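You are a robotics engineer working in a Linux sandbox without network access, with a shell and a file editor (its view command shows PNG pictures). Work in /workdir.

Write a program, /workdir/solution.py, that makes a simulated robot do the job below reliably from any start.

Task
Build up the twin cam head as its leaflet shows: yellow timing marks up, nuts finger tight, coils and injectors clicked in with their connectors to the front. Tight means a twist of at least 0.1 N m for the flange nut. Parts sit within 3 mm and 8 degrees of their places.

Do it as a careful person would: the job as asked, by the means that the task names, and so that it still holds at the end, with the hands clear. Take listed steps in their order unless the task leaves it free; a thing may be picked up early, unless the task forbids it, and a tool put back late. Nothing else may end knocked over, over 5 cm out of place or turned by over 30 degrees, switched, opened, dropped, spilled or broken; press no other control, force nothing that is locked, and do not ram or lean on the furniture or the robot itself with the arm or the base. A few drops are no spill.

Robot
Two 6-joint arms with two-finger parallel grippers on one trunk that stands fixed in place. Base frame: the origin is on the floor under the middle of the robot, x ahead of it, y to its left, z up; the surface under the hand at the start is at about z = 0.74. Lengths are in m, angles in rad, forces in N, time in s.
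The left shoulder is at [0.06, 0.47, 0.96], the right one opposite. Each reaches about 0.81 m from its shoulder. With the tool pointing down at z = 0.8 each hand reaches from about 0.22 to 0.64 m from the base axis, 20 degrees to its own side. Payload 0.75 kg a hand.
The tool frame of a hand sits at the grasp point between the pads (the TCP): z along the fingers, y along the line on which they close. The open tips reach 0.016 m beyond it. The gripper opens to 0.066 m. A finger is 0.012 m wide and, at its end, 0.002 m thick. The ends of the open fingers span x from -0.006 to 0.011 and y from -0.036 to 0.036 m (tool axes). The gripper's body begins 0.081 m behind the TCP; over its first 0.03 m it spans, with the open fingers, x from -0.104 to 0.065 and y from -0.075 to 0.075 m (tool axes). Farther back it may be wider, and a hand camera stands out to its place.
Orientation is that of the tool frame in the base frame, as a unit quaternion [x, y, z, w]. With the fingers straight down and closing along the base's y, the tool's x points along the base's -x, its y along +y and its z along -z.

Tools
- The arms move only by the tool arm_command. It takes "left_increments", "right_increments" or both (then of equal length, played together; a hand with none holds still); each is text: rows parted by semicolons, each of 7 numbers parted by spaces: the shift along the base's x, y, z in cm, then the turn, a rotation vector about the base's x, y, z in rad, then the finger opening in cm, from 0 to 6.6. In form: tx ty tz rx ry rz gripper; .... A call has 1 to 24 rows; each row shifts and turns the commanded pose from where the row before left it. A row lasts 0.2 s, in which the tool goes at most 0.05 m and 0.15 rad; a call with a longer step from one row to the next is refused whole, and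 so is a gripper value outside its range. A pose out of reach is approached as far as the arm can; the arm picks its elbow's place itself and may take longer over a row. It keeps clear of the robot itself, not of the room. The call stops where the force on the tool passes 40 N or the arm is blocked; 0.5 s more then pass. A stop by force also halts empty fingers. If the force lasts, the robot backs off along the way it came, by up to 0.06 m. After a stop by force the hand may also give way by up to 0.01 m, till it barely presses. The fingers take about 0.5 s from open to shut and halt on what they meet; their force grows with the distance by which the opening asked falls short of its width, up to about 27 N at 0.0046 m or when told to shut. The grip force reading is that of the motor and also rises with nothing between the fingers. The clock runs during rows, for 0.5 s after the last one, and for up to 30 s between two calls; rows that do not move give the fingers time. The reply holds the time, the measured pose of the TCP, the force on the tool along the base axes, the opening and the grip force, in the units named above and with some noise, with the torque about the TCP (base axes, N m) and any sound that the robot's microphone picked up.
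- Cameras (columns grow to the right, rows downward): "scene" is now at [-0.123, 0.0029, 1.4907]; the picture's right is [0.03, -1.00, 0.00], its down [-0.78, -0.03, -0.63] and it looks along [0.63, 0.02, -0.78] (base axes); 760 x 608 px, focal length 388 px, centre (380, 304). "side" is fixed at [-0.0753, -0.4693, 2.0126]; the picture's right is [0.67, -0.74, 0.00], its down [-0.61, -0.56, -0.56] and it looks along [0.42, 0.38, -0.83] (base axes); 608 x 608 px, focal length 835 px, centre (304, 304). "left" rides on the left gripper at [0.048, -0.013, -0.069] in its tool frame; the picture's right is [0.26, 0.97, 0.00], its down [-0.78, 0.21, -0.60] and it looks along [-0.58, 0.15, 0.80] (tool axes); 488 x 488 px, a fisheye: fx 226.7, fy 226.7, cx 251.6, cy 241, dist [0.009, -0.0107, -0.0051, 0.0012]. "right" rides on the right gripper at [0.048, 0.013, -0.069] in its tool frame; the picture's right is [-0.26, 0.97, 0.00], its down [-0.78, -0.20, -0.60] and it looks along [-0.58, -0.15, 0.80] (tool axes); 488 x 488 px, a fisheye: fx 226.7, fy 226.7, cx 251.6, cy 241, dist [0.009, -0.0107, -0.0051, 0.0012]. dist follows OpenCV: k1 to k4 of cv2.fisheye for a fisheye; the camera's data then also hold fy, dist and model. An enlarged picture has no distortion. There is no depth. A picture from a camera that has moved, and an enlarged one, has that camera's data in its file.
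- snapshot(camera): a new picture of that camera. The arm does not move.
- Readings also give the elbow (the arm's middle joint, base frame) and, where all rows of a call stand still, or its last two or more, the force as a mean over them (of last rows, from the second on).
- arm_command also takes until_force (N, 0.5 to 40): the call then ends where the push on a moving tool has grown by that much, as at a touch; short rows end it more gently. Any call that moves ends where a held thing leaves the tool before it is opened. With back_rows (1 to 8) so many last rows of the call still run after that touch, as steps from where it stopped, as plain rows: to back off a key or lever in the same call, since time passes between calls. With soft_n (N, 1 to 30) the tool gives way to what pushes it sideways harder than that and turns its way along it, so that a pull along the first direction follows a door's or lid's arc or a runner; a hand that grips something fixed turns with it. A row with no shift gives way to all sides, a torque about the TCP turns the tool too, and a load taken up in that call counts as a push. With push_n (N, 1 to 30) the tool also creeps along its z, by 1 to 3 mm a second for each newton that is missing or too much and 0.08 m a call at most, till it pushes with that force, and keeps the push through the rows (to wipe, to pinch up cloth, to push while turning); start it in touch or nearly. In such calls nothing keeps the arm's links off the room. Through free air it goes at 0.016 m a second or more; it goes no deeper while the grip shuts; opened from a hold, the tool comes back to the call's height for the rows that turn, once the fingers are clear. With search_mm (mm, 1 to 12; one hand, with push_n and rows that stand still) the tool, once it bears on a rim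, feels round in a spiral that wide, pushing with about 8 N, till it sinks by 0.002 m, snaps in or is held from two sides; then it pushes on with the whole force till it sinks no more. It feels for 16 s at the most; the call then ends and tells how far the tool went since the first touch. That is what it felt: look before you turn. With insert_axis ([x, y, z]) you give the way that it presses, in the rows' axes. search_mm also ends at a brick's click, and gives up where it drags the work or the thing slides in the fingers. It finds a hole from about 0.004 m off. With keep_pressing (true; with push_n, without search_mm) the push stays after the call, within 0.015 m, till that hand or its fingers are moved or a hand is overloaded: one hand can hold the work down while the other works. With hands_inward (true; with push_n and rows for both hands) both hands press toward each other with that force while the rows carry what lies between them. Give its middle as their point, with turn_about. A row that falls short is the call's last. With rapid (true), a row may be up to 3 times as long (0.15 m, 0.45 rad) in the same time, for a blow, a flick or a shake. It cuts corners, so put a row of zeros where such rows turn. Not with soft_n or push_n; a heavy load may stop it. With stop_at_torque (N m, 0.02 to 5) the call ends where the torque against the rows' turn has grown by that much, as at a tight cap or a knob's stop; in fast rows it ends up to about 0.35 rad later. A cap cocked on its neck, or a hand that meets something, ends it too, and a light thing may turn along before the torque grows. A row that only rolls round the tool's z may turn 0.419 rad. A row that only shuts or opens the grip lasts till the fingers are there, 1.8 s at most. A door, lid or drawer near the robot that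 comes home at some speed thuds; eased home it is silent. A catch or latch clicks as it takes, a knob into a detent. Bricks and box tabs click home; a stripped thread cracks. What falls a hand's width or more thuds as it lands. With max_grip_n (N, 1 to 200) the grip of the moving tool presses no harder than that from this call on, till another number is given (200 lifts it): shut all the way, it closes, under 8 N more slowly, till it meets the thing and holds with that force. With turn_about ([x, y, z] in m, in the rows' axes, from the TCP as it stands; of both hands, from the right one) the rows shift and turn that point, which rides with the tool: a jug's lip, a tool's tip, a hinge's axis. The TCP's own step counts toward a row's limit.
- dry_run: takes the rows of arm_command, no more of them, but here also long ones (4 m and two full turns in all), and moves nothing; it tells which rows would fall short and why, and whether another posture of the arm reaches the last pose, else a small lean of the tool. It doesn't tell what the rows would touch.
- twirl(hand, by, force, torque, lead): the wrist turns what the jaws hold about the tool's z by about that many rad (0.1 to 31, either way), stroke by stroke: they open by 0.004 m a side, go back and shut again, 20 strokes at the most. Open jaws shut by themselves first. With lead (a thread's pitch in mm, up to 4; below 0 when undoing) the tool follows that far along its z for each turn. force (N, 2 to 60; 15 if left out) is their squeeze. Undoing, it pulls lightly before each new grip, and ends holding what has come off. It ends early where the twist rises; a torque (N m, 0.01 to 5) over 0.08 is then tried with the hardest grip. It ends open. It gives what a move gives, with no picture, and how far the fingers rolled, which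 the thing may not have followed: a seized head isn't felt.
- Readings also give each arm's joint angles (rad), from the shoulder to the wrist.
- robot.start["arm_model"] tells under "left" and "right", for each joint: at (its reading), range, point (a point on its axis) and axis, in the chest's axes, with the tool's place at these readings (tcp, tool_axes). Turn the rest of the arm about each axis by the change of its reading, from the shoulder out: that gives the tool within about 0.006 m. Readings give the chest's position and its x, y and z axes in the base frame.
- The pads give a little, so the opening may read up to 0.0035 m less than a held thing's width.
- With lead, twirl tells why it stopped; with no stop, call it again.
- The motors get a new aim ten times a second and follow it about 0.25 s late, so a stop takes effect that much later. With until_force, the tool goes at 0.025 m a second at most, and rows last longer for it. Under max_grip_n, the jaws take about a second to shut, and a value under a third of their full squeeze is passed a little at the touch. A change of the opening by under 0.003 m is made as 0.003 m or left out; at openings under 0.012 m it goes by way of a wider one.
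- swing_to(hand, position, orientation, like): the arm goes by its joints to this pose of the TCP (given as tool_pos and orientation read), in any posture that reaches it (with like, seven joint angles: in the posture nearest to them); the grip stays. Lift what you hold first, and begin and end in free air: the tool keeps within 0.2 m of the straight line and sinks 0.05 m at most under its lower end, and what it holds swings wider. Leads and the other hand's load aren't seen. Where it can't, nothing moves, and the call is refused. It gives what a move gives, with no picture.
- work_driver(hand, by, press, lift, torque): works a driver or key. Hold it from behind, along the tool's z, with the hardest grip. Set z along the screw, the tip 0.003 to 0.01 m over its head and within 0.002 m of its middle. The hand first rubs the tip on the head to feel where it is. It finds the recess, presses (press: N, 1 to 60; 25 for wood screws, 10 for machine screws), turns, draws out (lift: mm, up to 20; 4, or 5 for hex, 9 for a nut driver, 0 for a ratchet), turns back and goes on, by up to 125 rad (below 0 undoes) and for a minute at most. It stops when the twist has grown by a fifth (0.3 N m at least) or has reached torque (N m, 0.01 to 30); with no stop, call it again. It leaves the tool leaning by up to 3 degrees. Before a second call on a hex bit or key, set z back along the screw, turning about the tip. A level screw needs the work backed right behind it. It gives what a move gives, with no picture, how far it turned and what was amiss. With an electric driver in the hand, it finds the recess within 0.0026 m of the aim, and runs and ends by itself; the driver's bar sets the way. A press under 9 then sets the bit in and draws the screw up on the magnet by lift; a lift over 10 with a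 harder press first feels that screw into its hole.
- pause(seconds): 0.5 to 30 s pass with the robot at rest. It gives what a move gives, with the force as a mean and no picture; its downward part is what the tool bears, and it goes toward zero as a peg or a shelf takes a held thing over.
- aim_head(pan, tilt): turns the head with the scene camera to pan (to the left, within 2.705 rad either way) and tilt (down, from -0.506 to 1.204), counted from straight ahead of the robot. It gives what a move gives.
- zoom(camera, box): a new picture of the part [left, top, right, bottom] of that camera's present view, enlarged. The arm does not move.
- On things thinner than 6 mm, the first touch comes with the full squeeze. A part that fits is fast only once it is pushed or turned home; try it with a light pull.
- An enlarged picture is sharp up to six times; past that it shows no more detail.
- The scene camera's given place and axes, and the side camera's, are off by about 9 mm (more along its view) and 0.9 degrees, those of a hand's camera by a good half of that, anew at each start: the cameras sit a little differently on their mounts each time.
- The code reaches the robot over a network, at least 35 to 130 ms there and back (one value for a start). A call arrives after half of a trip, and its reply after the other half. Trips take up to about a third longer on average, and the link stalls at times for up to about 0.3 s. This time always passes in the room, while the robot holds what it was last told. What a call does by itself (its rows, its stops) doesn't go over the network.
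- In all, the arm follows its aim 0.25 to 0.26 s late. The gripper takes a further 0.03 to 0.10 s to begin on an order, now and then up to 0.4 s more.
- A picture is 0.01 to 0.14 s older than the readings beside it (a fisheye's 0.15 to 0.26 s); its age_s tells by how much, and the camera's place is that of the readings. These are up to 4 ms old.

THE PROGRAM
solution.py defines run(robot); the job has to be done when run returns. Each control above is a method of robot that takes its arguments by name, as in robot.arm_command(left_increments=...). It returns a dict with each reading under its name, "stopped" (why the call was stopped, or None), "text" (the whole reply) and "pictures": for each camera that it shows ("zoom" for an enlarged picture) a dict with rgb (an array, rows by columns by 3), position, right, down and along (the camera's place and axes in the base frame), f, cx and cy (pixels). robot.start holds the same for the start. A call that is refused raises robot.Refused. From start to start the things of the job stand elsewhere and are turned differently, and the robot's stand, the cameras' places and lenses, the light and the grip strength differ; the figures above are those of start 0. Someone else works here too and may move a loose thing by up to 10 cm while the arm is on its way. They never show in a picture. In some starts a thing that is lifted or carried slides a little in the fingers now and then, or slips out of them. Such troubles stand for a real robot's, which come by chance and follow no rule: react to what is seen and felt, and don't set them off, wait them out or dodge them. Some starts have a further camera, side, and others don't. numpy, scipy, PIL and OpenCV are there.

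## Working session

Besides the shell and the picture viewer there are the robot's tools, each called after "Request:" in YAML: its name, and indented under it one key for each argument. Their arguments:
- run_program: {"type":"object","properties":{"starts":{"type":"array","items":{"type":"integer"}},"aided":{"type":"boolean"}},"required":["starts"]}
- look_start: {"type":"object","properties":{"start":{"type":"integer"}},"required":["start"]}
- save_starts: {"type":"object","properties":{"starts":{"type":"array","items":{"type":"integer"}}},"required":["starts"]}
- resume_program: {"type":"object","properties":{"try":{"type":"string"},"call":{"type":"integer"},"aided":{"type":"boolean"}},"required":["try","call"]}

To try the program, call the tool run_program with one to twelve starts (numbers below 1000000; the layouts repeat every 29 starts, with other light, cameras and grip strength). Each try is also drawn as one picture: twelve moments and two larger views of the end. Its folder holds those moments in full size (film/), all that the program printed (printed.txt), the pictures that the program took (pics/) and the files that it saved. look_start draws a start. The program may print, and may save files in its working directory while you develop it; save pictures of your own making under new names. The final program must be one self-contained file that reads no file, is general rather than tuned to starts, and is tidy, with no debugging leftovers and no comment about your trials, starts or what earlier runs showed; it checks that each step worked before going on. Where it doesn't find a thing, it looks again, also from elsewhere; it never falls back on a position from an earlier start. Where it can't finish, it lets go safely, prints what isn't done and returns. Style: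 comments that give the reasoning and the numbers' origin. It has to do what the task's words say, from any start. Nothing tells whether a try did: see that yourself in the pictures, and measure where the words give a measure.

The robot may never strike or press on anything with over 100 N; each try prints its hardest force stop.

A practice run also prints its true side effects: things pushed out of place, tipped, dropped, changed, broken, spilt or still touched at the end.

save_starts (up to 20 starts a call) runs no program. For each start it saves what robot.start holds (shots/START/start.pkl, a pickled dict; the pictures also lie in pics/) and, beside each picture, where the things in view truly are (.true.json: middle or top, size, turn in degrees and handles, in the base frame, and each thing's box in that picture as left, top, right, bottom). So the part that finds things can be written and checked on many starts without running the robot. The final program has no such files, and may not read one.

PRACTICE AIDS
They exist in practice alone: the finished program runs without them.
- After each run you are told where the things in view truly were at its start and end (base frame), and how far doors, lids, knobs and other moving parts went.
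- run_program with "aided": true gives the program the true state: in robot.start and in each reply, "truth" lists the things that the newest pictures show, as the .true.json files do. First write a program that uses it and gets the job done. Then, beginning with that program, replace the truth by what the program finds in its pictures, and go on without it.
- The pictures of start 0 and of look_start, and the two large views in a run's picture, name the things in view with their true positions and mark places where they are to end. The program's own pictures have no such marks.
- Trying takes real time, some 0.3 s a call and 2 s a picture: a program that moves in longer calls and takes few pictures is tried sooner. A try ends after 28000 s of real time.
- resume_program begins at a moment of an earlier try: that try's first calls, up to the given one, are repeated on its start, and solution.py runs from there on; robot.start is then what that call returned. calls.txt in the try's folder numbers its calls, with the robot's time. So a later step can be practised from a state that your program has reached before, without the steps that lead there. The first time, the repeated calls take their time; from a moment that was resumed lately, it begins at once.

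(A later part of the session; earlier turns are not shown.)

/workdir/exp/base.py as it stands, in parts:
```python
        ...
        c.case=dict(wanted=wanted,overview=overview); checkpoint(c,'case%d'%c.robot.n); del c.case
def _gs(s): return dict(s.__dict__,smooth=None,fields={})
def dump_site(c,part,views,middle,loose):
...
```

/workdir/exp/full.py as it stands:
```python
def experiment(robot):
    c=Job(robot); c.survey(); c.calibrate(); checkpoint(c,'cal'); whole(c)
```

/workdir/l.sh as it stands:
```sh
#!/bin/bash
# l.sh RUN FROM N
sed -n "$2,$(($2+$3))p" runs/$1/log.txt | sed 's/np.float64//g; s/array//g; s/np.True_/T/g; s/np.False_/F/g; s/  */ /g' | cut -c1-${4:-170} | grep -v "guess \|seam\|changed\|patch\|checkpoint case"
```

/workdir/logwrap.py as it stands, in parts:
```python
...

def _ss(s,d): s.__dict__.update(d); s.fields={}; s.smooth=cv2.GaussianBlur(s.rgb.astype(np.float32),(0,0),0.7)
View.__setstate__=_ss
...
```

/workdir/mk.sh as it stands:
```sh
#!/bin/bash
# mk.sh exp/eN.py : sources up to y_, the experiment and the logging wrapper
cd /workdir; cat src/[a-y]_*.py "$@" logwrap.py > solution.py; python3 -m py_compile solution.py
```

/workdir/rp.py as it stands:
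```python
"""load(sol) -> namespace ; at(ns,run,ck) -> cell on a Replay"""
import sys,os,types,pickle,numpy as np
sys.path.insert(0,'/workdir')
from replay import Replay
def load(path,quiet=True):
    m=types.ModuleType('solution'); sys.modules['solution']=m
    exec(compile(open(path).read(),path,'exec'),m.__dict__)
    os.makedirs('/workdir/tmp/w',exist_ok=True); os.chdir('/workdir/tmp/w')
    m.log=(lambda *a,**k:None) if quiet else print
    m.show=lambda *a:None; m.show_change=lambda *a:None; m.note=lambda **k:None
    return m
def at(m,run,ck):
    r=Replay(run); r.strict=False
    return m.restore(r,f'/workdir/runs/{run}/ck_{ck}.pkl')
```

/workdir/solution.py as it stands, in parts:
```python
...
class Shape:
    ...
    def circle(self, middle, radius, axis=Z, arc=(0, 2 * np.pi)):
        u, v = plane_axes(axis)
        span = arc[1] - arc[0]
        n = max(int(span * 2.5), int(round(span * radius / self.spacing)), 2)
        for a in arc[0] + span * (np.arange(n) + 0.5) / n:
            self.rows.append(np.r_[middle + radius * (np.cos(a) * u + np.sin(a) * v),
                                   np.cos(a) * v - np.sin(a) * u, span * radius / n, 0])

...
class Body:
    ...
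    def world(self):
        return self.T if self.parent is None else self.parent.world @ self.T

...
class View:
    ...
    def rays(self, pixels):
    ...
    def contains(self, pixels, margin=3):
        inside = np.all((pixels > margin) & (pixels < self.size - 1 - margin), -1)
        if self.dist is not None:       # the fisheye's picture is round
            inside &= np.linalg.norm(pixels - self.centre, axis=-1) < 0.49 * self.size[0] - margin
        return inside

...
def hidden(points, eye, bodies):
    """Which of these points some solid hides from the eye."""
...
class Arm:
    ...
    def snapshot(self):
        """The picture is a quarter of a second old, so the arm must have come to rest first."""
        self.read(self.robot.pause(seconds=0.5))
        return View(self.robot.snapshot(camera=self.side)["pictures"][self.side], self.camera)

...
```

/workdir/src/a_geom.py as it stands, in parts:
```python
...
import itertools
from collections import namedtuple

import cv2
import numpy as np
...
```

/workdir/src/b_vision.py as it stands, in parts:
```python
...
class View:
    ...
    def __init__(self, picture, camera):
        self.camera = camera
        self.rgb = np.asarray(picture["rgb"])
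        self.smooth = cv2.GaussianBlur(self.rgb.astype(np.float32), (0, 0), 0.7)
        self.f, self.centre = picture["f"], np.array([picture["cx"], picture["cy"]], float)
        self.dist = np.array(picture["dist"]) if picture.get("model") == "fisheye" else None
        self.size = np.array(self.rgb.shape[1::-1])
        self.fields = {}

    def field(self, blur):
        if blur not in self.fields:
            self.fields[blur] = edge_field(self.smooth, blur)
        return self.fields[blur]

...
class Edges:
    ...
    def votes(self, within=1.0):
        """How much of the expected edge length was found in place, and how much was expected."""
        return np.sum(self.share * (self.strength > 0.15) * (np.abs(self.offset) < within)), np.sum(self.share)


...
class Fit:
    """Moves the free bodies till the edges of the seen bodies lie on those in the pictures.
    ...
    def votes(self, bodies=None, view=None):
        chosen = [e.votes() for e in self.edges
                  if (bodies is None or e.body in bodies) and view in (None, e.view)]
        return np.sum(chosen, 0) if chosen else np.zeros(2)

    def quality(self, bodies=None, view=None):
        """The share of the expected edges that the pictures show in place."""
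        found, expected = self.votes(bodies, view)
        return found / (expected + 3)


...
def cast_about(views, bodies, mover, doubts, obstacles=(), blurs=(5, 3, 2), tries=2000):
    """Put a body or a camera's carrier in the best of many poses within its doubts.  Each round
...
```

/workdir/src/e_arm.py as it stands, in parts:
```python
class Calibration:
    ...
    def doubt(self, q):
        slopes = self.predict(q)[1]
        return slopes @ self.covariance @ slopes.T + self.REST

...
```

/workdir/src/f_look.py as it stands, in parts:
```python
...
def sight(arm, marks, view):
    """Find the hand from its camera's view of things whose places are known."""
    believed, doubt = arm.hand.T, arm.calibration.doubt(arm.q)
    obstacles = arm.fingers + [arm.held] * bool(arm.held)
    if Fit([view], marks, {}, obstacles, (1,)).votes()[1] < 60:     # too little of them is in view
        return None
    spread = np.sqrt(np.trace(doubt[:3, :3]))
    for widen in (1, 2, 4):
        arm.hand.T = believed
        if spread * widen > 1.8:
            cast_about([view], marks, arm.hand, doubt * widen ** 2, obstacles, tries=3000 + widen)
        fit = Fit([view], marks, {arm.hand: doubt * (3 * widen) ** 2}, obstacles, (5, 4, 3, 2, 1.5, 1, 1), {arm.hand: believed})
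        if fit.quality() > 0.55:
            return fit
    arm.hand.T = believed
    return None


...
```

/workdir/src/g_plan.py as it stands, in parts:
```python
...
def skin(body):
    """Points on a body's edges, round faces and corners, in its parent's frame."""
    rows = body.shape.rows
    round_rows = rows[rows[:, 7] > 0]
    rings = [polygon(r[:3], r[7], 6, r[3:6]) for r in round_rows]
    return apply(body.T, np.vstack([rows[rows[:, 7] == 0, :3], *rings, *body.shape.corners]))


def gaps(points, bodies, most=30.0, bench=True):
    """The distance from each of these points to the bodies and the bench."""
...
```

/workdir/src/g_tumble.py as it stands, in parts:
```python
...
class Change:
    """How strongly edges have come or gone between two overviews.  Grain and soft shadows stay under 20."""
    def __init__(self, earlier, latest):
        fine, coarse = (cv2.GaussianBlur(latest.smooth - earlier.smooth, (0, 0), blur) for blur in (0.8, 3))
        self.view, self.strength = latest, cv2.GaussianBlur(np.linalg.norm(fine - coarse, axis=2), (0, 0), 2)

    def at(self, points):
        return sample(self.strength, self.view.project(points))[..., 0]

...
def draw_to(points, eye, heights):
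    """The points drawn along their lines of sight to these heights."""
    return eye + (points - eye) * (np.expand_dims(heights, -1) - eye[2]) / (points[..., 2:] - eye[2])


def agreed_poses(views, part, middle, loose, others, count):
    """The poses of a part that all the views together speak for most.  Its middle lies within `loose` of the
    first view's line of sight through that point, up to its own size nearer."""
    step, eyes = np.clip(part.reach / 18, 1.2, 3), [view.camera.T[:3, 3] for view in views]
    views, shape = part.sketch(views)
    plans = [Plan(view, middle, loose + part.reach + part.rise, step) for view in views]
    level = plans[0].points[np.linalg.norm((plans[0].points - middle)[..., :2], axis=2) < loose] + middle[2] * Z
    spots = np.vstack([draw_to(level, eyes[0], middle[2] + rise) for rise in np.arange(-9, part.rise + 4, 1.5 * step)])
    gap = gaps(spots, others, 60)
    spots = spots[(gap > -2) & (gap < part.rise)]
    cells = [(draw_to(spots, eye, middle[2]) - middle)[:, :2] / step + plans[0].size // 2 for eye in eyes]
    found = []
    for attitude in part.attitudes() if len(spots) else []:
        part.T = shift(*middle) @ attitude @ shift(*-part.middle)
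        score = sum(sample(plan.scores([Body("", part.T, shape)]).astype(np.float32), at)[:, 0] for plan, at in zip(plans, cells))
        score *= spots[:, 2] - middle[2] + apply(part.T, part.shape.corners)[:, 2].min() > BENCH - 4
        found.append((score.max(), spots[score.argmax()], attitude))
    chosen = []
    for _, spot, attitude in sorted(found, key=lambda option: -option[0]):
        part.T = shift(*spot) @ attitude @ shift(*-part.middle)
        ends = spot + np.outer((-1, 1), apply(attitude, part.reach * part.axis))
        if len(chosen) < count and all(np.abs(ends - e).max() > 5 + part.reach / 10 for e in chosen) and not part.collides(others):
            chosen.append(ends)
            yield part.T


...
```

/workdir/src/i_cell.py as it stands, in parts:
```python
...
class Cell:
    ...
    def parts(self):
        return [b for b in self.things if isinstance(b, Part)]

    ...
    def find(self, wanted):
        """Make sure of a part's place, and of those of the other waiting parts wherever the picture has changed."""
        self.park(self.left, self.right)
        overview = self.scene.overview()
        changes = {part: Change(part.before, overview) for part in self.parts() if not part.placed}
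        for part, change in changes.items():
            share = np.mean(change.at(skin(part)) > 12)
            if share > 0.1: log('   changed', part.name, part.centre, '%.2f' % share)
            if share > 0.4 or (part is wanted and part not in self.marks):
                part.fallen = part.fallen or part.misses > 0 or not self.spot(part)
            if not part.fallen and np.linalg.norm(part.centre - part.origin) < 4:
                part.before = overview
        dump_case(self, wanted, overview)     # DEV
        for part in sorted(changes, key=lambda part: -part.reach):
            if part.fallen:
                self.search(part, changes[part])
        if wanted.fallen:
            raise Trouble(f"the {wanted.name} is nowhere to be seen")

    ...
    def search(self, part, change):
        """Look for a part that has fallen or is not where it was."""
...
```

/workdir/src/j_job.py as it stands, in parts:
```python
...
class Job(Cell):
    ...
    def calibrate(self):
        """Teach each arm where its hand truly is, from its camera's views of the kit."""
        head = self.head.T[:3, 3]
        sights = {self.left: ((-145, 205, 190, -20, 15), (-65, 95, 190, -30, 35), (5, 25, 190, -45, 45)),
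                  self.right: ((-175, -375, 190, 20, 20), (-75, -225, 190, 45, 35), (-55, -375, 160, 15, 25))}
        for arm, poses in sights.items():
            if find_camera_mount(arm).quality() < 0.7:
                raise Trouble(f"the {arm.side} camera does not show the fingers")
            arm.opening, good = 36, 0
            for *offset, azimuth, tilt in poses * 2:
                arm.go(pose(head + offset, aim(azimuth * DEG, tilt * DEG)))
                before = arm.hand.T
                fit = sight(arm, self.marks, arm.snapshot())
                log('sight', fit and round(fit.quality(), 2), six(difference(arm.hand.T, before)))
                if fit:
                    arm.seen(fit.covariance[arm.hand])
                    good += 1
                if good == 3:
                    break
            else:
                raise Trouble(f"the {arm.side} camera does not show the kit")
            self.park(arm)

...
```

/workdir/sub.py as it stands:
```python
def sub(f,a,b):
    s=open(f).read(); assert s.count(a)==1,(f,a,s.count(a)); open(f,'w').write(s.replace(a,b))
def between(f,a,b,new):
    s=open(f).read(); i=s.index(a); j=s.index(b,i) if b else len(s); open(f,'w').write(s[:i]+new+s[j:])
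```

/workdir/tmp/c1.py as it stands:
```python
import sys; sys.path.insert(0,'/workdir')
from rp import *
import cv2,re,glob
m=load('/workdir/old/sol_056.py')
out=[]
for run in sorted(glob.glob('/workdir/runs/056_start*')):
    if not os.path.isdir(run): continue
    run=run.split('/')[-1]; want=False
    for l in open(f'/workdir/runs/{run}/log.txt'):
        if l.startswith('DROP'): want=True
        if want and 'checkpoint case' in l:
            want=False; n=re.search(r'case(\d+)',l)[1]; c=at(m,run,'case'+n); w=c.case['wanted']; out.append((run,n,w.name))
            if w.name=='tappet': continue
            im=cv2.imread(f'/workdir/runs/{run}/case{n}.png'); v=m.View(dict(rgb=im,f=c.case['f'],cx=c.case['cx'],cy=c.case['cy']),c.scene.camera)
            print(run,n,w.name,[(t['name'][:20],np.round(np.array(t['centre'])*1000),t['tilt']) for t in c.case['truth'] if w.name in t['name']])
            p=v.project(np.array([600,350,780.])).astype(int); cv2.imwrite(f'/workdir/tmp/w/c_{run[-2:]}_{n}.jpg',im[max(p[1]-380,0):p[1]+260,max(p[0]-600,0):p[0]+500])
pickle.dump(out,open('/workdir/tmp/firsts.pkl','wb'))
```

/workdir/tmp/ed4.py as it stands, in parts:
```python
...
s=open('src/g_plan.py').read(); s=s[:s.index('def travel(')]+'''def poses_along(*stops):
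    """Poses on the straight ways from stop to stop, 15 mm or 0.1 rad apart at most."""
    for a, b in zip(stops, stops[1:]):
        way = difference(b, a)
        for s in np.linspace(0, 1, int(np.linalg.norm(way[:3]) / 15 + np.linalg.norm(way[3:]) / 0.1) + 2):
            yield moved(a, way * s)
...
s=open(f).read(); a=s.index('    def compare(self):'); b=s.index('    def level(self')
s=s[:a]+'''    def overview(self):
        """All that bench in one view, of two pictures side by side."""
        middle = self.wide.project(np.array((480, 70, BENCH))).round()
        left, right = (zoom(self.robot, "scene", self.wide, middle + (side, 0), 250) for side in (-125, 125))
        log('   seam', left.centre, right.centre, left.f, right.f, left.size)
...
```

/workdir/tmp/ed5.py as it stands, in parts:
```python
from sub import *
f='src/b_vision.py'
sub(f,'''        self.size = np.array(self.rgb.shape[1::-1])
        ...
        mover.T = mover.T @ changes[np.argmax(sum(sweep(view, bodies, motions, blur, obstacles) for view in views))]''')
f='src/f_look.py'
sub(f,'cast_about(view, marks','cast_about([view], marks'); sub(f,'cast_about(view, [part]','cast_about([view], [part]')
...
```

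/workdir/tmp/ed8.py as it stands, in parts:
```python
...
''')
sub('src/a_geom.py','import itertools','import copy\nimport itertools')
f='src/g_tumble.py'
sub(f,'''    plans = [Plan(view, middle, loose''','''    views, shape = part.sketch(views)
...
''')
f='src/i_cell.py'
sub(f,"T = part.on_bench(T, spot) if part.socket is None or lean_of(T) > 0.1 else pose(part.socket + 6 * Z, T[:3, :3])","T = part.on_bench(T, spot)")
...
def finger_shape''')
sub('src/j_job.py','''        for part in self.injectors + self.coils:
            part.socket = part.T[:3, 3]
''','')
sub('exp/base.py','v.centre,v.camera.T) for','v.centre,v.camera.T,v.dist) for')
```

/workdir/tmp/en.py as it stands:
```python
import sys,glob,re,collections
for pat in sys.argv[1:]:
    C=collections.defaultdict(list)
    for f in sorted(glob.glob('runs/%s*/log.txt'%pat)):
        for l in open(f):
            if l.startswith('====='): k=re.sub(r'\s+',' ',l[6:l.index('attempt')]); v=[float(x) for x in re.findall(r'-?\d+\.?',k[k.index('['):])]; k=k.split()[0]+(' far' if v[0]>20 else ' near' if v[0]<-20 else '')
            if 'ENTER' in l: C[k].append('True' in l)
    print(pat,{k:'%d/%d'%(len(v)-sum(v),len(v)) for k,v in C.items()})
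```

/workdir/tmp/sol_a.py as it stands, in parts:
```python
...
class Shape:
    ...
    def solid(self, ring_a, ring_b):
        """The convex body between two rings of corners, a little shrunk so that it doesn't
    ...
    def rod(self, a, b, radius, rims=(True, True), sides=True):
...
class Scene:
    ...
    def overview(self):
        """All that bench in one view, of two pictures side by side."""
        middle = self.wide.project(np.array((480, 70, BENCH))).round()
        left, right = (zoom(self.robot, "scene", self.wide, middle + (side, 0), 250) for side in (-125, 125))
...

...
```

View /workdir/tmp/a.jpg

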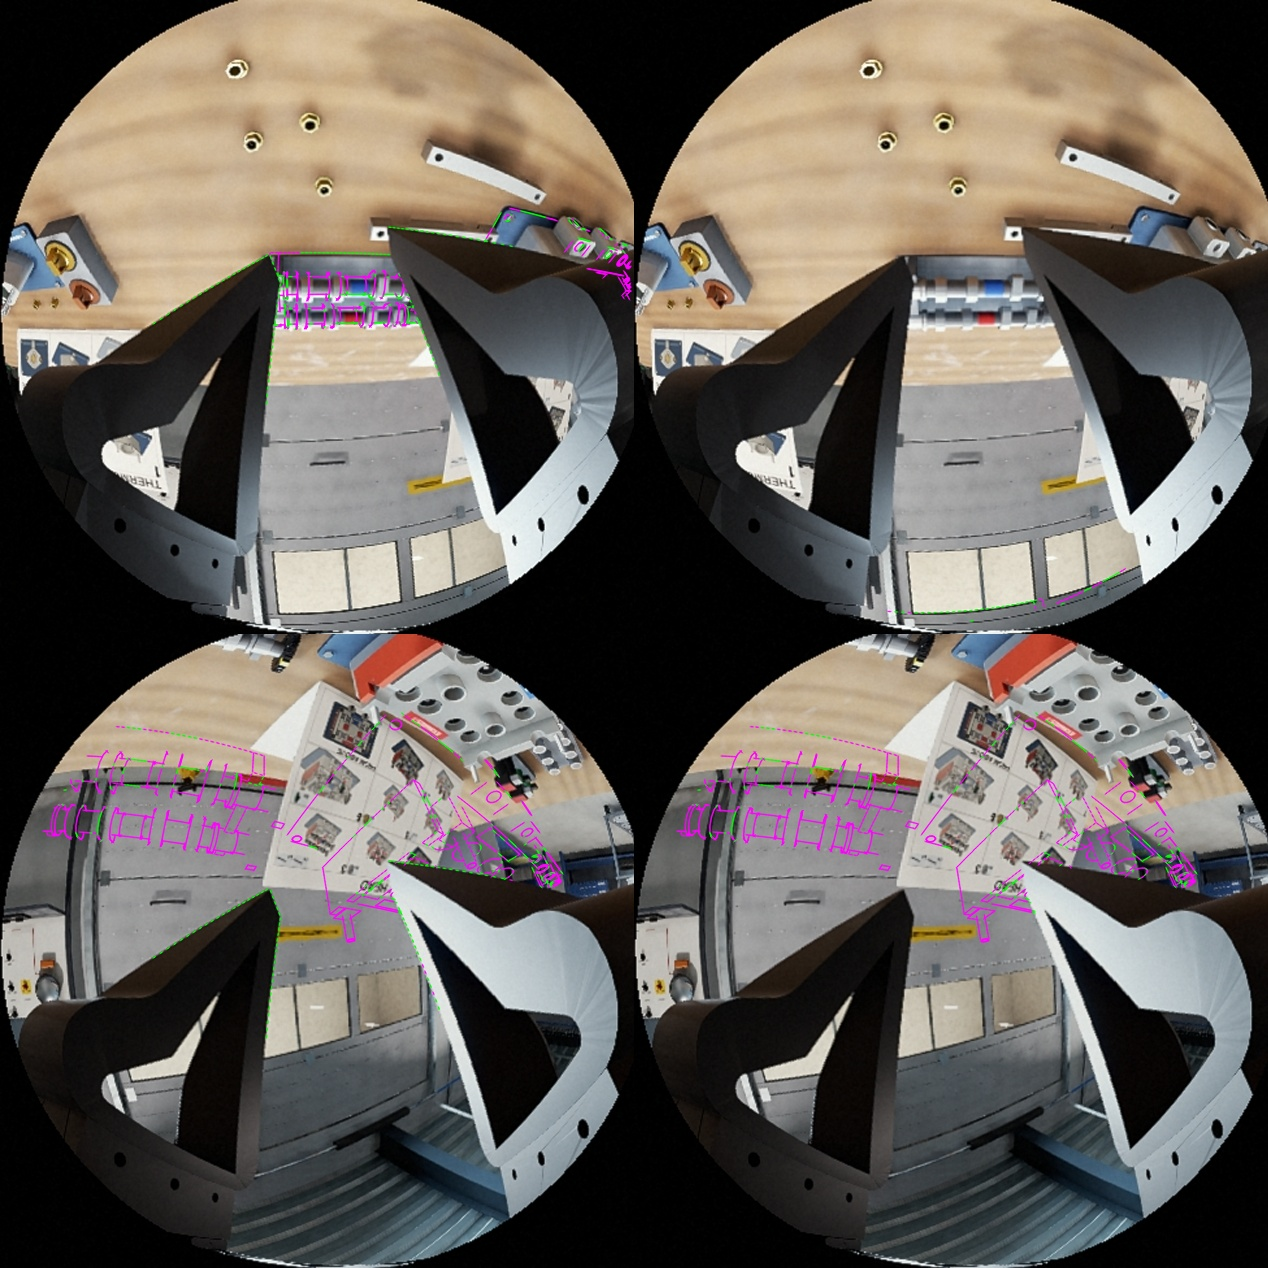

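```bash
cd /workdir && for f in runs/0{55,56,60,61,63,64}_*/log.txt; do grep "^sight" $f | awk '{printf "%s ",$2} END{print ""}'; done | sort | awk '{print NF": "$0}' | awk '$1!="6:"{print} $1=="6:"{n++; for(i=2;i<=7;i++){s[i]+=$i; if(!(i in mn)||$i<mn[i])mn[i]=$i}} END{print n; for(i=2;i<=7;i++) print s[i]/n, mn[i]}'
python3 - <<'E'
from sub import *
sub('src/a_geom.py','from collections import namedtuple\n','from collections import namedtuple\nfrom functools import cached_property\n')
sub('src/b_vision.py','''        self.smooth = cv2.GaussianBlur(self.rgb.astype(np.float32), (0, 0), 0.7)
''','')
sub('src/b_vision.py','''    def field(self, blur):
''','''    @cached_property
    def smooth(self):
        return cv2.GaussianBlur(self.rgb.astype(np.float32), (0, 0), 0.7)

    def field(self, blur):
''')
sub('src/g_tumble.py','cv2.GaussianBlur(latest.smooth - earlier.smooth, (0, 0), blur) for blur in (0.8, 3))','cv2.GaussianBlur(np.float32(latest.rgb) - earlier.rgb, (0, 0), blur) for blur in (1.05, 3))')
sub('src/i_cell.py','''        overview = self.scene.overview()
        changes = {part: Change(part.before, overview) for part in self.parts() if not part.placed}
        for part, change in changes.items():
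            share = np.mean(change.at(skin(part)) > 12)
''','''        overview, waiting = self.scene.overview(), [part for part in self.parts() if not part.placed]
        changes = {before: Change(before, overview) for before in {part.before for part in waiting}}
        for part in waiting:
            share = np.mean(changes[part.before].at(skin(part)) > 12)
''')
sub('src/i_cell.py','''        for part in sorted(changes, key=lambda part: -part.reach):
            if part.fallen:
                self.search(part, changes[part])
''','''        for part in sorted(waiting, key=lambda part: -part.reach):
            if part.fallen:
                self.search(part, changes[part.before])
''')
sub('src/g_tumble.py','''    spots = np.vstack([draw_to(level, eyes[0], middle[2] + rise) for rise in np.arange(-9, part.rise + 4, 1.5 * step)])
    gap = gaps(spots, others, 60)
''','''    spots = np.array([draw_to(level, eyes[0], middle[2] + rise) for rise in np.arange(-9, part.rise + 4, 1.5 * step)])
    gap = np.array([gaps(layer, others, 60) for layer in spots])
''')
sub('src/f_look.py','''    if Fit([view], marks, {}, obstacles, (1,)).votes()[1] < 60:     # too little of them is in view
        return None
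    spread = np.sqrt(np.trace(doubt[:3, :3]))
    for widen in (1, 2, 4):
        arm.hand.T = believed
        if spread * widen > 1.8:
            cast_about([view], marks, arm.hand, doubt * widen ** 2, obstacles, tries=3000 + widen)
''','''    expected = Fit([view], marks, {}, obstacles, (1,)).votes()[1]
    if expected < 60:       # too little of them is in view
        return None
    spread = np.sqrt(np.trace(doubt[:3, :3]))
    for k, widen in enumerate((1, 2, 4) if spread < 10 else (1, 0.5, 0.7, 1.5, 0.3)):
        arm.hand.T = believed
        if spread * widen > 1.8:
            cast_about([view], marks, arm.hand, doubt * widen ** 2, obstacles, tries=3000 + k)
''')
sub('src/f_look.py','''        if fit.quality() > 0.55:
''','''        if fit.quality() > 0.55 and fit.votes()[1] > 0.6 * expected:     # a few edges alone would match anything
''')
sub('exp/base.py',"def _gs(s): return dict(s.__dict__,smooth=None,fields={})","def _gs(s): return {k:v for k,v in s.__dict__.items() if k not in('smooth','fields')}")
sub('logwrap.py',"; s.smooth=cv2.GaussianBlur(s.rgb.astype(np.float32),(0,0),0.7)","")
E
./mk.sh exp/base.py exp/full.py; sed -i 's/np.vstack(ims\[:2\])/np.hstack([i[:,634:] for i in ims[:3]])/' tmp/c1.py; python3 tmp/c1.py 064_start87 | grep -A4 "^\[\|^None\|loaded\|^surv" | head -16;  python3 tmp/c1.py 064_start101 | tail -8
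```

```text
0: 
7: 0.68 0.75 0.7 None 0.81 0.71 0.62 
7: 0.71 0.76 0.71 None 0.84 0.76 0.58 
7: 0.71 0.8 0.75 None 0.81 0.78 0.65 
7: 0.72 0.79 0.83 None 0.76 0.74 0.56 
7: 0.74 0.8 0.75 None 0.83 0.78 0.69 
7: 0.75 0.78 0.77 None 0.84 0.76 0.62 
7: 0.76 0.78 0.81 None 0.82 0.74 0.62 
8: 0.77 0.76 0.78 None 0.8 0.71 None 0.78 
7: 0.78 0.8 0.8 None 0.84 0.79 0.62 
9: 0.78 0.81 0.8 0.63 None None None None None 
7: 0.83 0.78 0.79 None 0.73 0.74 0.6 
38
0.750263 0.64
0.783684 0.74
0.765526 0.73
0.671053 0.56
0.801053 0.73
0.772105 0.67
loaded (81, 81)
level head 0.83 [585.55 129.   740.     0.     0.     0.73]
level tray 0.86 [540.66 405.61 740.    -0.    -0.     0.65]
level stand 0.86 [644.79 406.73 740.    -0.    -0.     0.69]
level cradle 0.87 [ 645.68 -181.86  740.     -0.      0.      0.66]
--
survey (177, 230) 9.013843059539795
== checkpoint surv call 9
sight 0.78 [-9.78  0.31  0.32 -1.03  0.    0.9 ]
sight 0.81 [ 0.46  1.02  1.3   0.35 -0.22  0.24]
sight 0.8 [ 0.02  0.04 -0.07  0.17 -0.15  0.22]
[203.2  275.31]
sight 0.73 [-2.91  3.2   1.57 -1.    0.82 -1.5 ]
[274.77 351.64]
sight 0.77 [-4.47  2.7   0.24  0.62  0.56  0.71]
[177.77 204.43]
sight 0.7 [-0.43  0.01  0.41 -0.06 -0.15  0.02]
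[189.5  307.37]
sight 0.61 [-5.72 -2.28 -6.69  3.52  0.82  0.59]
[564.59 693.56]
sight 0.81 [ 3.25  0.71  8.59 -1.61 -0.08 -0.44]
[336.34 464.84]
sight 0.72 [-0.25 -0.08  0.55 -0.74  0.42 -0.08]
cal (192, 276)
```

View /workdir/tmp/a.jpg

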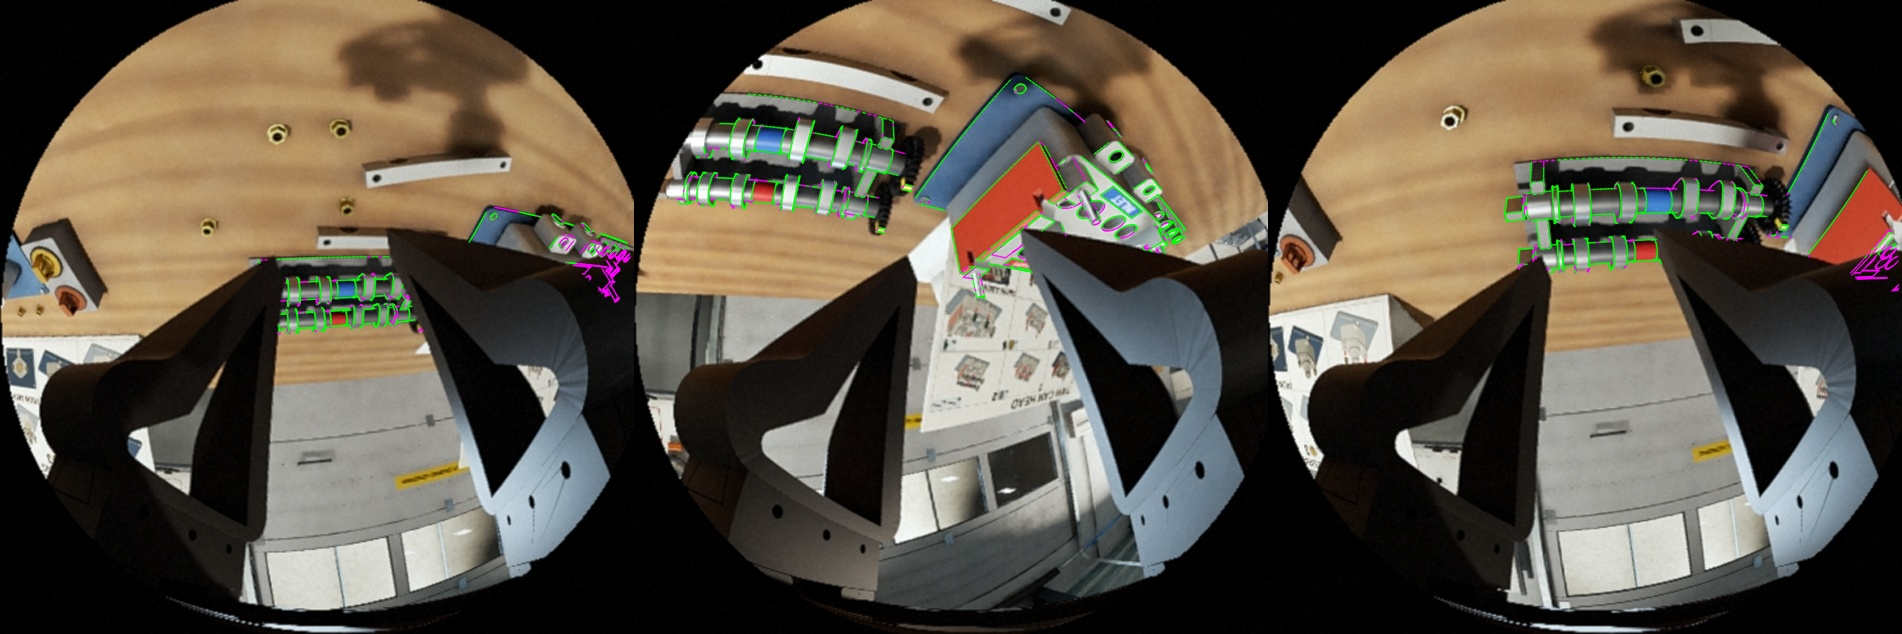

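```bash
cd /workdir && grep -n "def finger_shape" -A18 src/c_shapes.py; cat > tmp/c2.py <<'E'
import sys; sys.path.insert(0,'/workdir/tmp'); sys.path.insert(0,'/workdir')
from c1 import *
from rp import at
m=load('/workdir/solution.py'); run='064_start101'
c=at(m,run,'cal'); r=c.robot; ims=[]
for side,w in (('right',36),('left',12),('left',28)):
    n=min((n for n,d in r.L.items() if d['call']=='snapshot' and d['kw']['camera']==side),key=lambda n:abs(r.L[n-1][side+'_gripper_width']*1000-w) if side+'_gripper_width' in r.L[n-1] else 99)
    arm=getattr(c,side); r.n=n-2; v=arm.snapshot()
    g=np.dstack(np.meshgrid(np.arange(0,488,6),np.arange(0,488,6))).reshape(-1,2); eye=v.camera.world[:3,3]
    h=m.hidden(eye+300*v.rays(g),eye,arm.fingers)&v.contains(g); im=v.rgb.copy()
    for p in g[h]: cv2.circle(im,tuple(p),1,(255,0,0),-1)
    ims.append(im)
cv2.imwrite('/workdir/tmp/a.jpg',np.hstack(ims)[...,::-1])
E
python3 tmp/c2.py
```

```text
183:def finger_shape(side):
184-    """The finger on that side of the hand's y; origin in the middle of its tip's inner edge."""
185-    def section(back):
186-        return np.array([(5.2 + 0.193 * back, side * 0.094 * back, -back),
187-                         (5.2 + 0.193 * back, side * (0.4 + 0.488 * back), -back),
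188-                         (-5.2 - 0.339 * back, side * (0.4 + 0.488 * back), -back),
189-                         (-5.2 - 0.339 * back, side * 0.094 * back, -back)])
190-    s = Shape(2)
191-    tip, middle, root = section(0), section(38), section(52)
192-    for a, b in ((tip[1], middle[1]), (tip[3], middle[3]), (tip[0], tip[3])):
193-        s.line(a, b)
194-    for x in (2.7, -8.5):       # the window in the finger
195-        s.line((-1.4, side * 1.8, -17.7), (x, side * 3.8, -38))
196-    s.solid(tip + (0, -side * 0.4, 0.4), root + (0.6, -side * 0.4, 0))
197-    s.solid(root, root - 45 * Z)
198-    return s.done()
```

View /workdir/tmp/a.jpg

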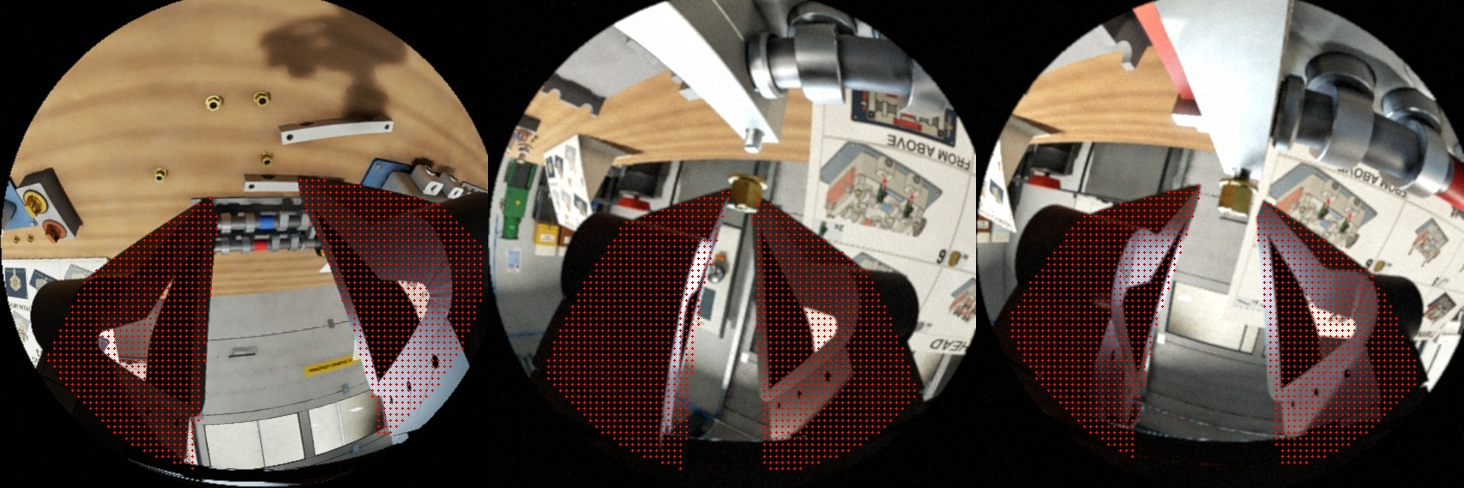

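```bash
cd /workdir && python3 - <<'E'
from sub import *
sub('src/c_shapes.py','''    s.solid(root, root - 45 * Z)
''','''    s.solid(root, root - 45 * Z)
    s.rod((-2, side * 20, -62), (-2, side * 40, -62), 16, rims=(False, False), sides=False)      # the boss at its root
''')
sub('src/j_job.py','''self.right: ((-175, -375, 190, 20, 20), (-75, -225, 190, 45, 35), (-55, -375, 160, 15, 25))}''','''self.right: ((-75, -225, 190, 45, 35), (-55, -375, 160, 15, 25), (-215, -165, 130, 35, 38))}''')
E
./mk.sh exp/base.py exp/full.py; sed -i 's/^c=at(m,run,.cal.); /c=at(m,run,"cal")\nfor a in (c.left,c.right):\n    for f,s in zip(a.fingers,(-1,1)): f.shape=m.finger_shape(s)\n/' tmp/c2.py; python3 tmp/c2.py
```

```text
(no output)
```

View /workdir/tmp/a.jpg

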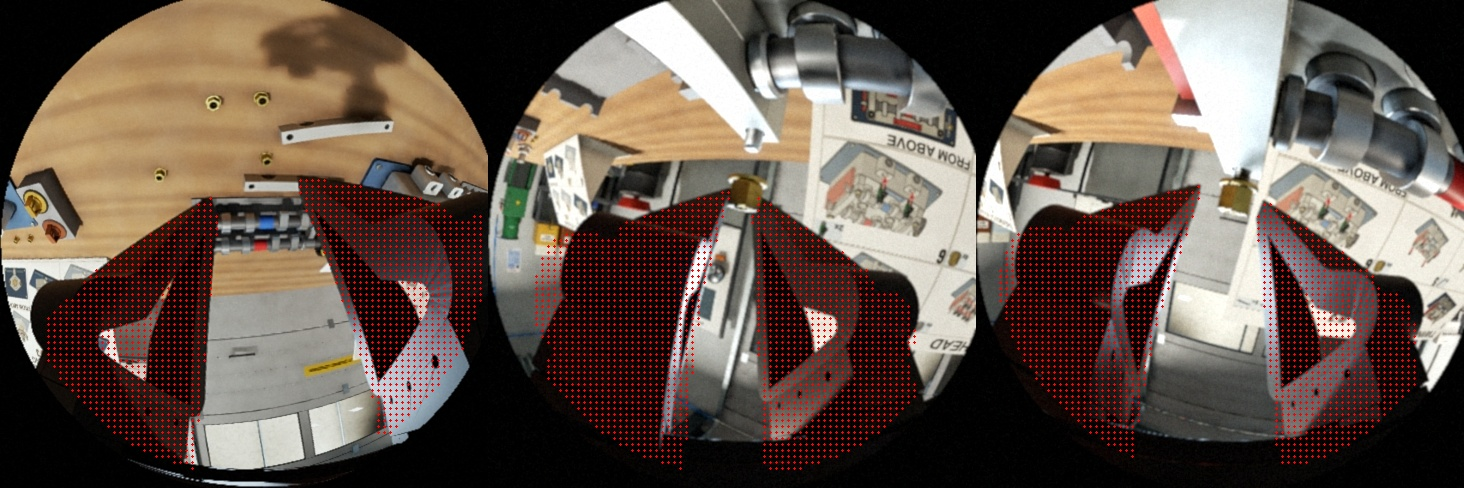

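```bash
cd /workdir && sed -i 's/s.rod((-2, side \* 20, -62), (-2, side \* 40, -62), 16/s.rod((4, side * 20, -58), (4, side * 35, -58), 16/' src/c_shapes.py; rm -rf runs/064_*/pics; grep -c . runs/064_*/log.txt | tr '\n' ' '; grep -n "TROUBLE\|STOPPED\|SHORT" runs/064_*/log.txt | sed 's/runs.064_start//; s/.log.txt//' | cut -c1-130; grep -h "SEATED? \(inj\|coil\)" runs/064_*/log.txt | tr -d '[]' | awk '{printf "%s z%.1f t%.1f y%.1f; ",substr($2,1,1),$5,sqrt($6^2+$7^2),$8}'; python3 tmp/en.py 064
```

```text
runs/064_start100/log.txt:1081 runs/064_start101/log.txt:970 runs/064_start30/log.txt:1046 runs/064_start87/log.txt:22 runs/064_start88/log.txt:849 runs/064_start89/log.txt:564 runs/064_start90/log.txt:878 runs/064_start91/log.txt:966 runs/064_start92/log.txt:1072 runs/064_start93/log.txt:565 runs/064_start94/log.txt:1075 runs/064_start99/log.txt:1054 100:281:TROUBLE the fingers do not get to the camshaft ('v032', array([ 684., -182.,  780.]), [(array([ 683., -180.,  773.]), 0, -
100:597:TROUBLE the nut is not where it was ('v079', array([335.,   9., 746.]), [(array([272., -66., 746.]), 0, 50.0), (array([ 54
30:143:TROUBLE the tappet slipped out of the fingers ('v014', array([525., 325., 755.]), [(array([533., 332., 760.]), 69, -82.0), 
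30:358:TROUBLE the camshaft slipped out of the fingers ('v045', array([349., -14., 767.]), [(array([356., -10., 761.]), 29, -100.0
30:756:TROUBLE the nut slipped out of the fingers ('v105', array([675., 216., 746.]), [(array([665., 220., 882.]), 0, 128.0), (arr
89:486:TROUBLE the nut is not on its stud ('v061', array([678.,  22., 896.]), [(array([679.,  23., 895.]), 21, 54.0), (array([ 509
89:524:TROUBLE the nut is not on its stud ('v067', array([671.,  30., 893.]), [(array([672.,  30., 892.]), 24, 54.0), (array([ 509
90:484:TROUBLE the nut is not on its stud ('v064', array([669.,  29., 899.]), [(array([665.,  30., 900.]), 1, 55.0), (array([ 562.
91:287:TROUBLE the camshaft slipped out of the fingers ('v032', array([ 683., -183.,  781.]), [(array([ 683., -177.,  773.]), 0, -
92:348:TROUBLE the fingers do not get to the bridge ('v041', array([449., -68., 749.]), [(array([450., -68., 749.]), 0, 0.0), (arr
92:1030:   STOPPED stopped in row 4 (left hand): the force on the tool passed its limit at 40 N (the readings are from after the s
94:197:TROUBLE the tappet slipped out of the fingers ('v023', array([525., 481., 755.]), [(array([537., 498., 761.]), 89, -44.0), 
94:215:TROUBLE the tappet slipped out of the fingers ('v027', array([538., 498., 762.]), [(array([538., 501., 761.]), 90, -42.0), 
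94:235:TROUBLE the tappet slipped out of the fingers ('v031', array([390., 367., 755.]), [(array([379., 381., 752.]), 0, 138.0), (
99:30:TROUBLE the fingers do not get to the tappet ('v002', array([581., 325., 755.]), [(array([581., 325., 755.]), 0, -90.0), (ar
99:415:TROUBLE the bridge slipped out of the fingers ('v050', array([407., -38., 749.]), [(array([433., -61., 749.]), 0, 27.0), (a
99:1016:TROUBLE the fingers do not get to the coil ('v141', array([647., 325., 797.]), [])
i z0.2 t0.7 y-0.1; i z0.3 t0.8 y-1.0; c z1.6 t0.2 y2.0; c z-0.5 t0.3 y1.2; c z1.2 t0.2 y0.7; c z-0.1 t0.5 y1.2; i z0.5 t0.5 y-0.1; i z0.6 t0.5 y-1.2; c z1.2 t0.3 y2.0; c z0.1 t0.1 y1.6; c z0.3 t0.3 y-0.5; i z0.2 t1.2 y0.7; i z0.4 t1.2 y-1.1; c z0.6 t0.7 y1.9; c z0.2 t0.3 y0.0; i z0.1 t1.2 y-0.6; i z0.6 t1.3 y-0.1; i z0.5 t0.6 y-0.3; c z0.3 t0.3 y1.4; c z0.9 t0.3 y-0.9; i z-0.5 t3.6 y0.7; i z0.1 t1.0 y-0.2; c z1.8 t0.7 y1.8; c z0.0 t1.0 y0.4; c z-0.1 t0.4 y0.5; i z0.6 t1.0 y-1.0; i z0.5 t0.7 y-0.8; c z1.8 t0.5 y1.9; c z0.1 t0.3 y1.3; c z1.4 t0.3 y-0.3; c z0.1 t0.3 y0.2; i z0.5 t1.1 y0.1; i z0.3 t0.9 y-1.3; c z1.2 t0.5 y1.9; c z0.1 t0.6 y1.0; c z-0.3 t0.2 y1.9; 064 {'fit_tappet far': '5/49', 'fit_tappet near': '0/44', 'fit_bridge': '8/30', 'fit_nut far': '7/28', 'fit_nut near': '1/19', 'click_in near': '3/19', 'click_in': '1/15'}
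```

```bash
cd /workdir && for a in "100 276 5" "92 343 5" "99 25 5" "99 1011 5" "92 1018 26" "89 468 18" "89 506 18" "90 474 10" "30 742 22"; do set -- $a; echo "--- $1"; ./l.sh 064_start$1 $2 $3 140 | grep -v "grasp \|go miss"; done
```

```text
--- 100
 [v031] look camshaft marks 0.83 part 0.71 0.71 [ 0.24 0.81 -0.17 0.03 2.02 -0.05] hand [ 0.22 -0.41 0.51 -0.17 0.04 0.09]
 at [-2.33 -0.52 4.12 -0.38 0.65 -0.35]
TROUBLE the fingers do not get to the camshaft ('v032', ([ 684., -182., 780.]), [(([ 683., -180., 773.]), 0, -90.0), (([550., 131., 850.]), 
--- 92
 [v040] look bridge marks 0.73 part 0.97 0.97 [ 0.27 0.13 -0.14 -0.05 0.02 -0.24] hand [ 0.04 -0.1 0.26 -0.02 0.11 0.04]
 at [-0.15 0.45 4.18 0.1 -0.26 0.47]
TROUBLE the fingers do not get to the bridge ('v041', ([449., -68., 749.]), [(([450., -68., 749.]), 0, 0.0), (([ 516., -110., 749.]), 0, -16
--- 99
 [v001] look tappet marks 0.76 part 0.44 0.50 [ 0.53 0.08 -0.2 -0.17 0.36 -0. ] hand [-0.01 -0. 0.09 0. 0.03 -0. ]
 at [ 0.47 -0.87 12.05 0.08 -0.29 -0.3 ]
TROUBLE the fingers do not get to the tappet ('v002', ([581., 325., 755.]), [(([581., 325., 755.]), 0, -90.0), (([581., 377., 755.]), 0, -90
--- 99
 [v140] look coil marks 0.88 part 0.88 0.83 [-0.86 -0.22 0.59 -0.15 1.14 2.15] hand [ 0.06 -0.07 -0.13 -0.03 0.02 0. ]
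 at [ 0.16 0.5 4.75 -0.04 0.18 -0.13]
TROUBLE the fingers do not get to the coil ('v141', ([647., 325., 797.]), [])
--- 92
 press 13 [-0.38 0.48 -0.3 -0.23 0.09 0.43] [ 14.3 -10.9 15. ] 
 press 17 [-0.81 0.65 -0.59 -0.35 0.13 0.36] [ 8.3 -6.2 17.8] 
 press 20 [-0.94 0.67 -0.56 -0.49 0.13 0.13] [ 21.7 -19. 21.6] 
 [v153] look coil marks 0.74 part 0.86 0.81 [-0.37 0.45 1.84 0.26 0.68 1.83] hand [ 0.05 -0.04 -0.07 -0.03 -0.01 -0.01]
 SEATED? coil [-0.38 0.45 1.84 0.26 0.68 1.83]
 press 5 [-1.26 0.34 -0.54 0.08 0.37 0.01] [-1.8 1.5 8.3] 
 press 10 [-1.22 0.45 -0.62 -0.18 0.32 0.01] [10.6 -7.9 14.4] 
 press 15 [-1.6 1.18 -0.72 0.17 0.54 0.2 ] [ 7.8 -6.3 18.6] 
 press 19 [-1.47 1.04 -0.79 0.07 0.54 0.08] [ 12.4 -10.9 23.3] 
 press 22 [-1.61 1.12 -0.88 0.09 0.6 0.17] [ 4.8 -3.1 24. ] 
 press 25 [-1.61 1.14 -1.07 0.14 0.77 0.06] [-0.1 1.8 25.6] 
 STOPPED stopped in row 4 (left hand): the force on the tool passed its limit at 40 N (the readings are from after the stop); the commanded 
 press 27 [-2.51 1.42 -1.31 0.43 0.72 0.13] [-4. 3.3 0.1] snap
 [v154] look coil marks 0.76 part 0.88 0.83 [-0.36 0.13 0. -0.03 0.95 0.36] hand [ 0.14 -0.07 -0.05 -0.01 0.08 -0.06]
 SEATED? coil [-0.36 0.13 0. -0.03 0.95 0.36]
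== checkpoint s18 call 1496
===== click_in [ 0. 44. 151.] attempt 0 t 2688.9 call 1496
 [v155] look coil marks 0.94 part 0.87 0.83 [-0.44 -0.31 0.24 -0.03 0.44 0.22] hand [ 0.03 0.07 -0.03 -0.07 -0. 0.01]
 at [ 0.07 -0.08 1.04 0.25 0.75 -0.09]
 grip 29.4 [ 0.33 -0.32 0.99 0.28 0.87 -0.02] 33.0
--- 89
 poised [-1.1 0.54 2.8 ]
 down [ 0.33 -0.63 0.68] 3.0
 down [ 0.33 -0.63 0.68] 3.4
 ENTER False [ 0.13 -0.49 0.68 -0.57 -0.43 -0.1 ] call 635
 [v059] look nut marks 0.77 part 0.78 0.76 [ 0.62 -0.02 -2.09 -0.32 -2.17 0.45] hand [-0.05 0.04 0.14 0.02 -0.07 0.02]
 poised [-0.8 0.47 19.92]
 down [ 4.14 -4.64 -0.86] 5.7
 down [ 3.89 -3.46 -0.86] 2.3
 press [ 7.82 -5.51 -3.09] 9.7
 ENTER True [ 7.98 -5.63 -3.09 -0.71 -1.11 -0.33] call 653
 [v060] look nut marks 0.66 part 0.44 0.49 [ 0.05 -0.04 1.22 0.26 0.17 -0.07] hand [-0.01 -0.08 0.09 -0.02 -0.08 -0.07]
 ON? [11.62 -6.13 -7.3 1.23 1.22 0.93]
TROUBLE the nut is not on its stud ('v061', ([678., 22., 896.]), [(([679., 23., 895.]), 21, 54.0), (([ 509., -202., 746.]), 0, -104.0)])
--- 89
 [v064] look nut marks 0.75 part 0.42 0.48 [ 0. -0. 0.03 -0.02 0.16 -0.34] hand [-0.15 -0.06 0.16 0.01 -0.11 -0.08]
 poised [-0.16 -0.51 1.72]
 down [-0.24 -0.75 1.67] 0.4
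 ENTER False [-0.81 -0.34 1.67 -0.6 -0.56 -0.16] call 699
 [v065] look nut marks 0.76 part 0.41 0.45 [-0.01 0.03 0.01 -0.02 0.14 -0.06] hand [-0.11 -0.06 0.14 0.01 -0.11 -0.07]
 poised [ 1.6 -0.85 7.76]
 down [ 3.49 -2.38 -3.5 ] 2.4
 ENTER True [ 3.98 -2.73 -3.5 0.01 0.04 -0.57] call 715
 [v066] look nut marks 0.73 part 0.44 0.43 [-0.21 -0.11 3.7 0.46 -0.1 0.43] hand [ 0.04 -0.07 0.06 -0.03 -0.04 -0.05]
 ON? [ 4.32 -2.11 0.77 0.29 -0.13 0.01]
TROUBLE the nut is not on its stud ('v067', ([671., 30., 893.]), [(([672., 30., 892.]), 24, 54.0), (([ 509., -202., 746.]), 0, -104.0)])
--- 90
 poised [0.3 0.27 1.86]
 down [ 0.81 -0.82 -0.42] 4.2
 down [ 0.69 -0.8 -0.62] 2.1
 press [ 0.74 -0.78 -0.52] 9.8
 press [ 1.09 -1.33 -1.52] 9.4
 ENTER True [ 1.25 -1.45 -1.52 -0.42 -0.29 0.08] call 663
 [v063] look nut marks 0.65 part 0.55 0.61 [-0.53 0.5 -0.69 -0.04 1.19 0.63] hand [ 0.5 0.08 -0.3 -0.1 0.26 0.05]
 ON? [ 2.78 -1.12 -1.33 2.24 3.84 1. ]
TROUBLE the nut is not on its stud ('v064', ([669., 29., 899.]), [(([665., 30., 900.]), 1, 55.0), (([ 562., -177., 746.]), 0, -108.0)])
--- 30
 poised [ 0.01 -0.1 2.13]
 down [ 1.99 -0.24 -0.77] 7.1
 down [ 1.99 -0.24 -0.77] 7.2
 press [ 1.9 -0.17 -0.93] 8.2
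 press [ 1.69 -0.13 -0.92] 8.0
 ENTER False [ 1.46 -0.04 -0.92 -0.07 -0.47 -0.24] call 1022
 [v104] look nut marks 0.67 part 0.78 0.70 [ 0.35 -0.12 -1.8 -0.2 -0.21 0.17] hand [ 0.19 0.04 -0.13 -0.01 0.23 -0.05]
 poised [-0.86 0.73 2.14]
 LOST nut [660.9 235.25 888.78 -0.25 -0.04 -20.98] stopped in row 3 (left hand): the held thing left the tool; the commanded pose is now the
TROUBLE the nut slipped out of the fingers ('v105', ([675., 216., 746.]), [(([665., 220., 882.]), 0, 128.0), (([665., 30., 875.]), 0, 110.0)
===== fit_nut [ 70. 95. 135.] attempt 1 t 2014.9 call 1041
 strokes ((0.9414999999999999), 42) 105.0
 [v106] look nut marks 0.63 part 0.87 0.77 [ 0.18 0.15 0.31 -0.03 -0.02 -22.59] hand [-0.18 0.08 0.09 -0.05 -0.22 -0.05]
 stroke 105 w 12.2 h 7.1 t 2031.3 back [ 0.28 -1.16 0.08]
 stroke 105 w 12.2 h 6.7 t 2040.6 back [ 1.19 -0.07 1.31]
 stroke 105 w 12.2 h 6.2 t 2049.8 back [ 0.61 -0.09 0.08]
```

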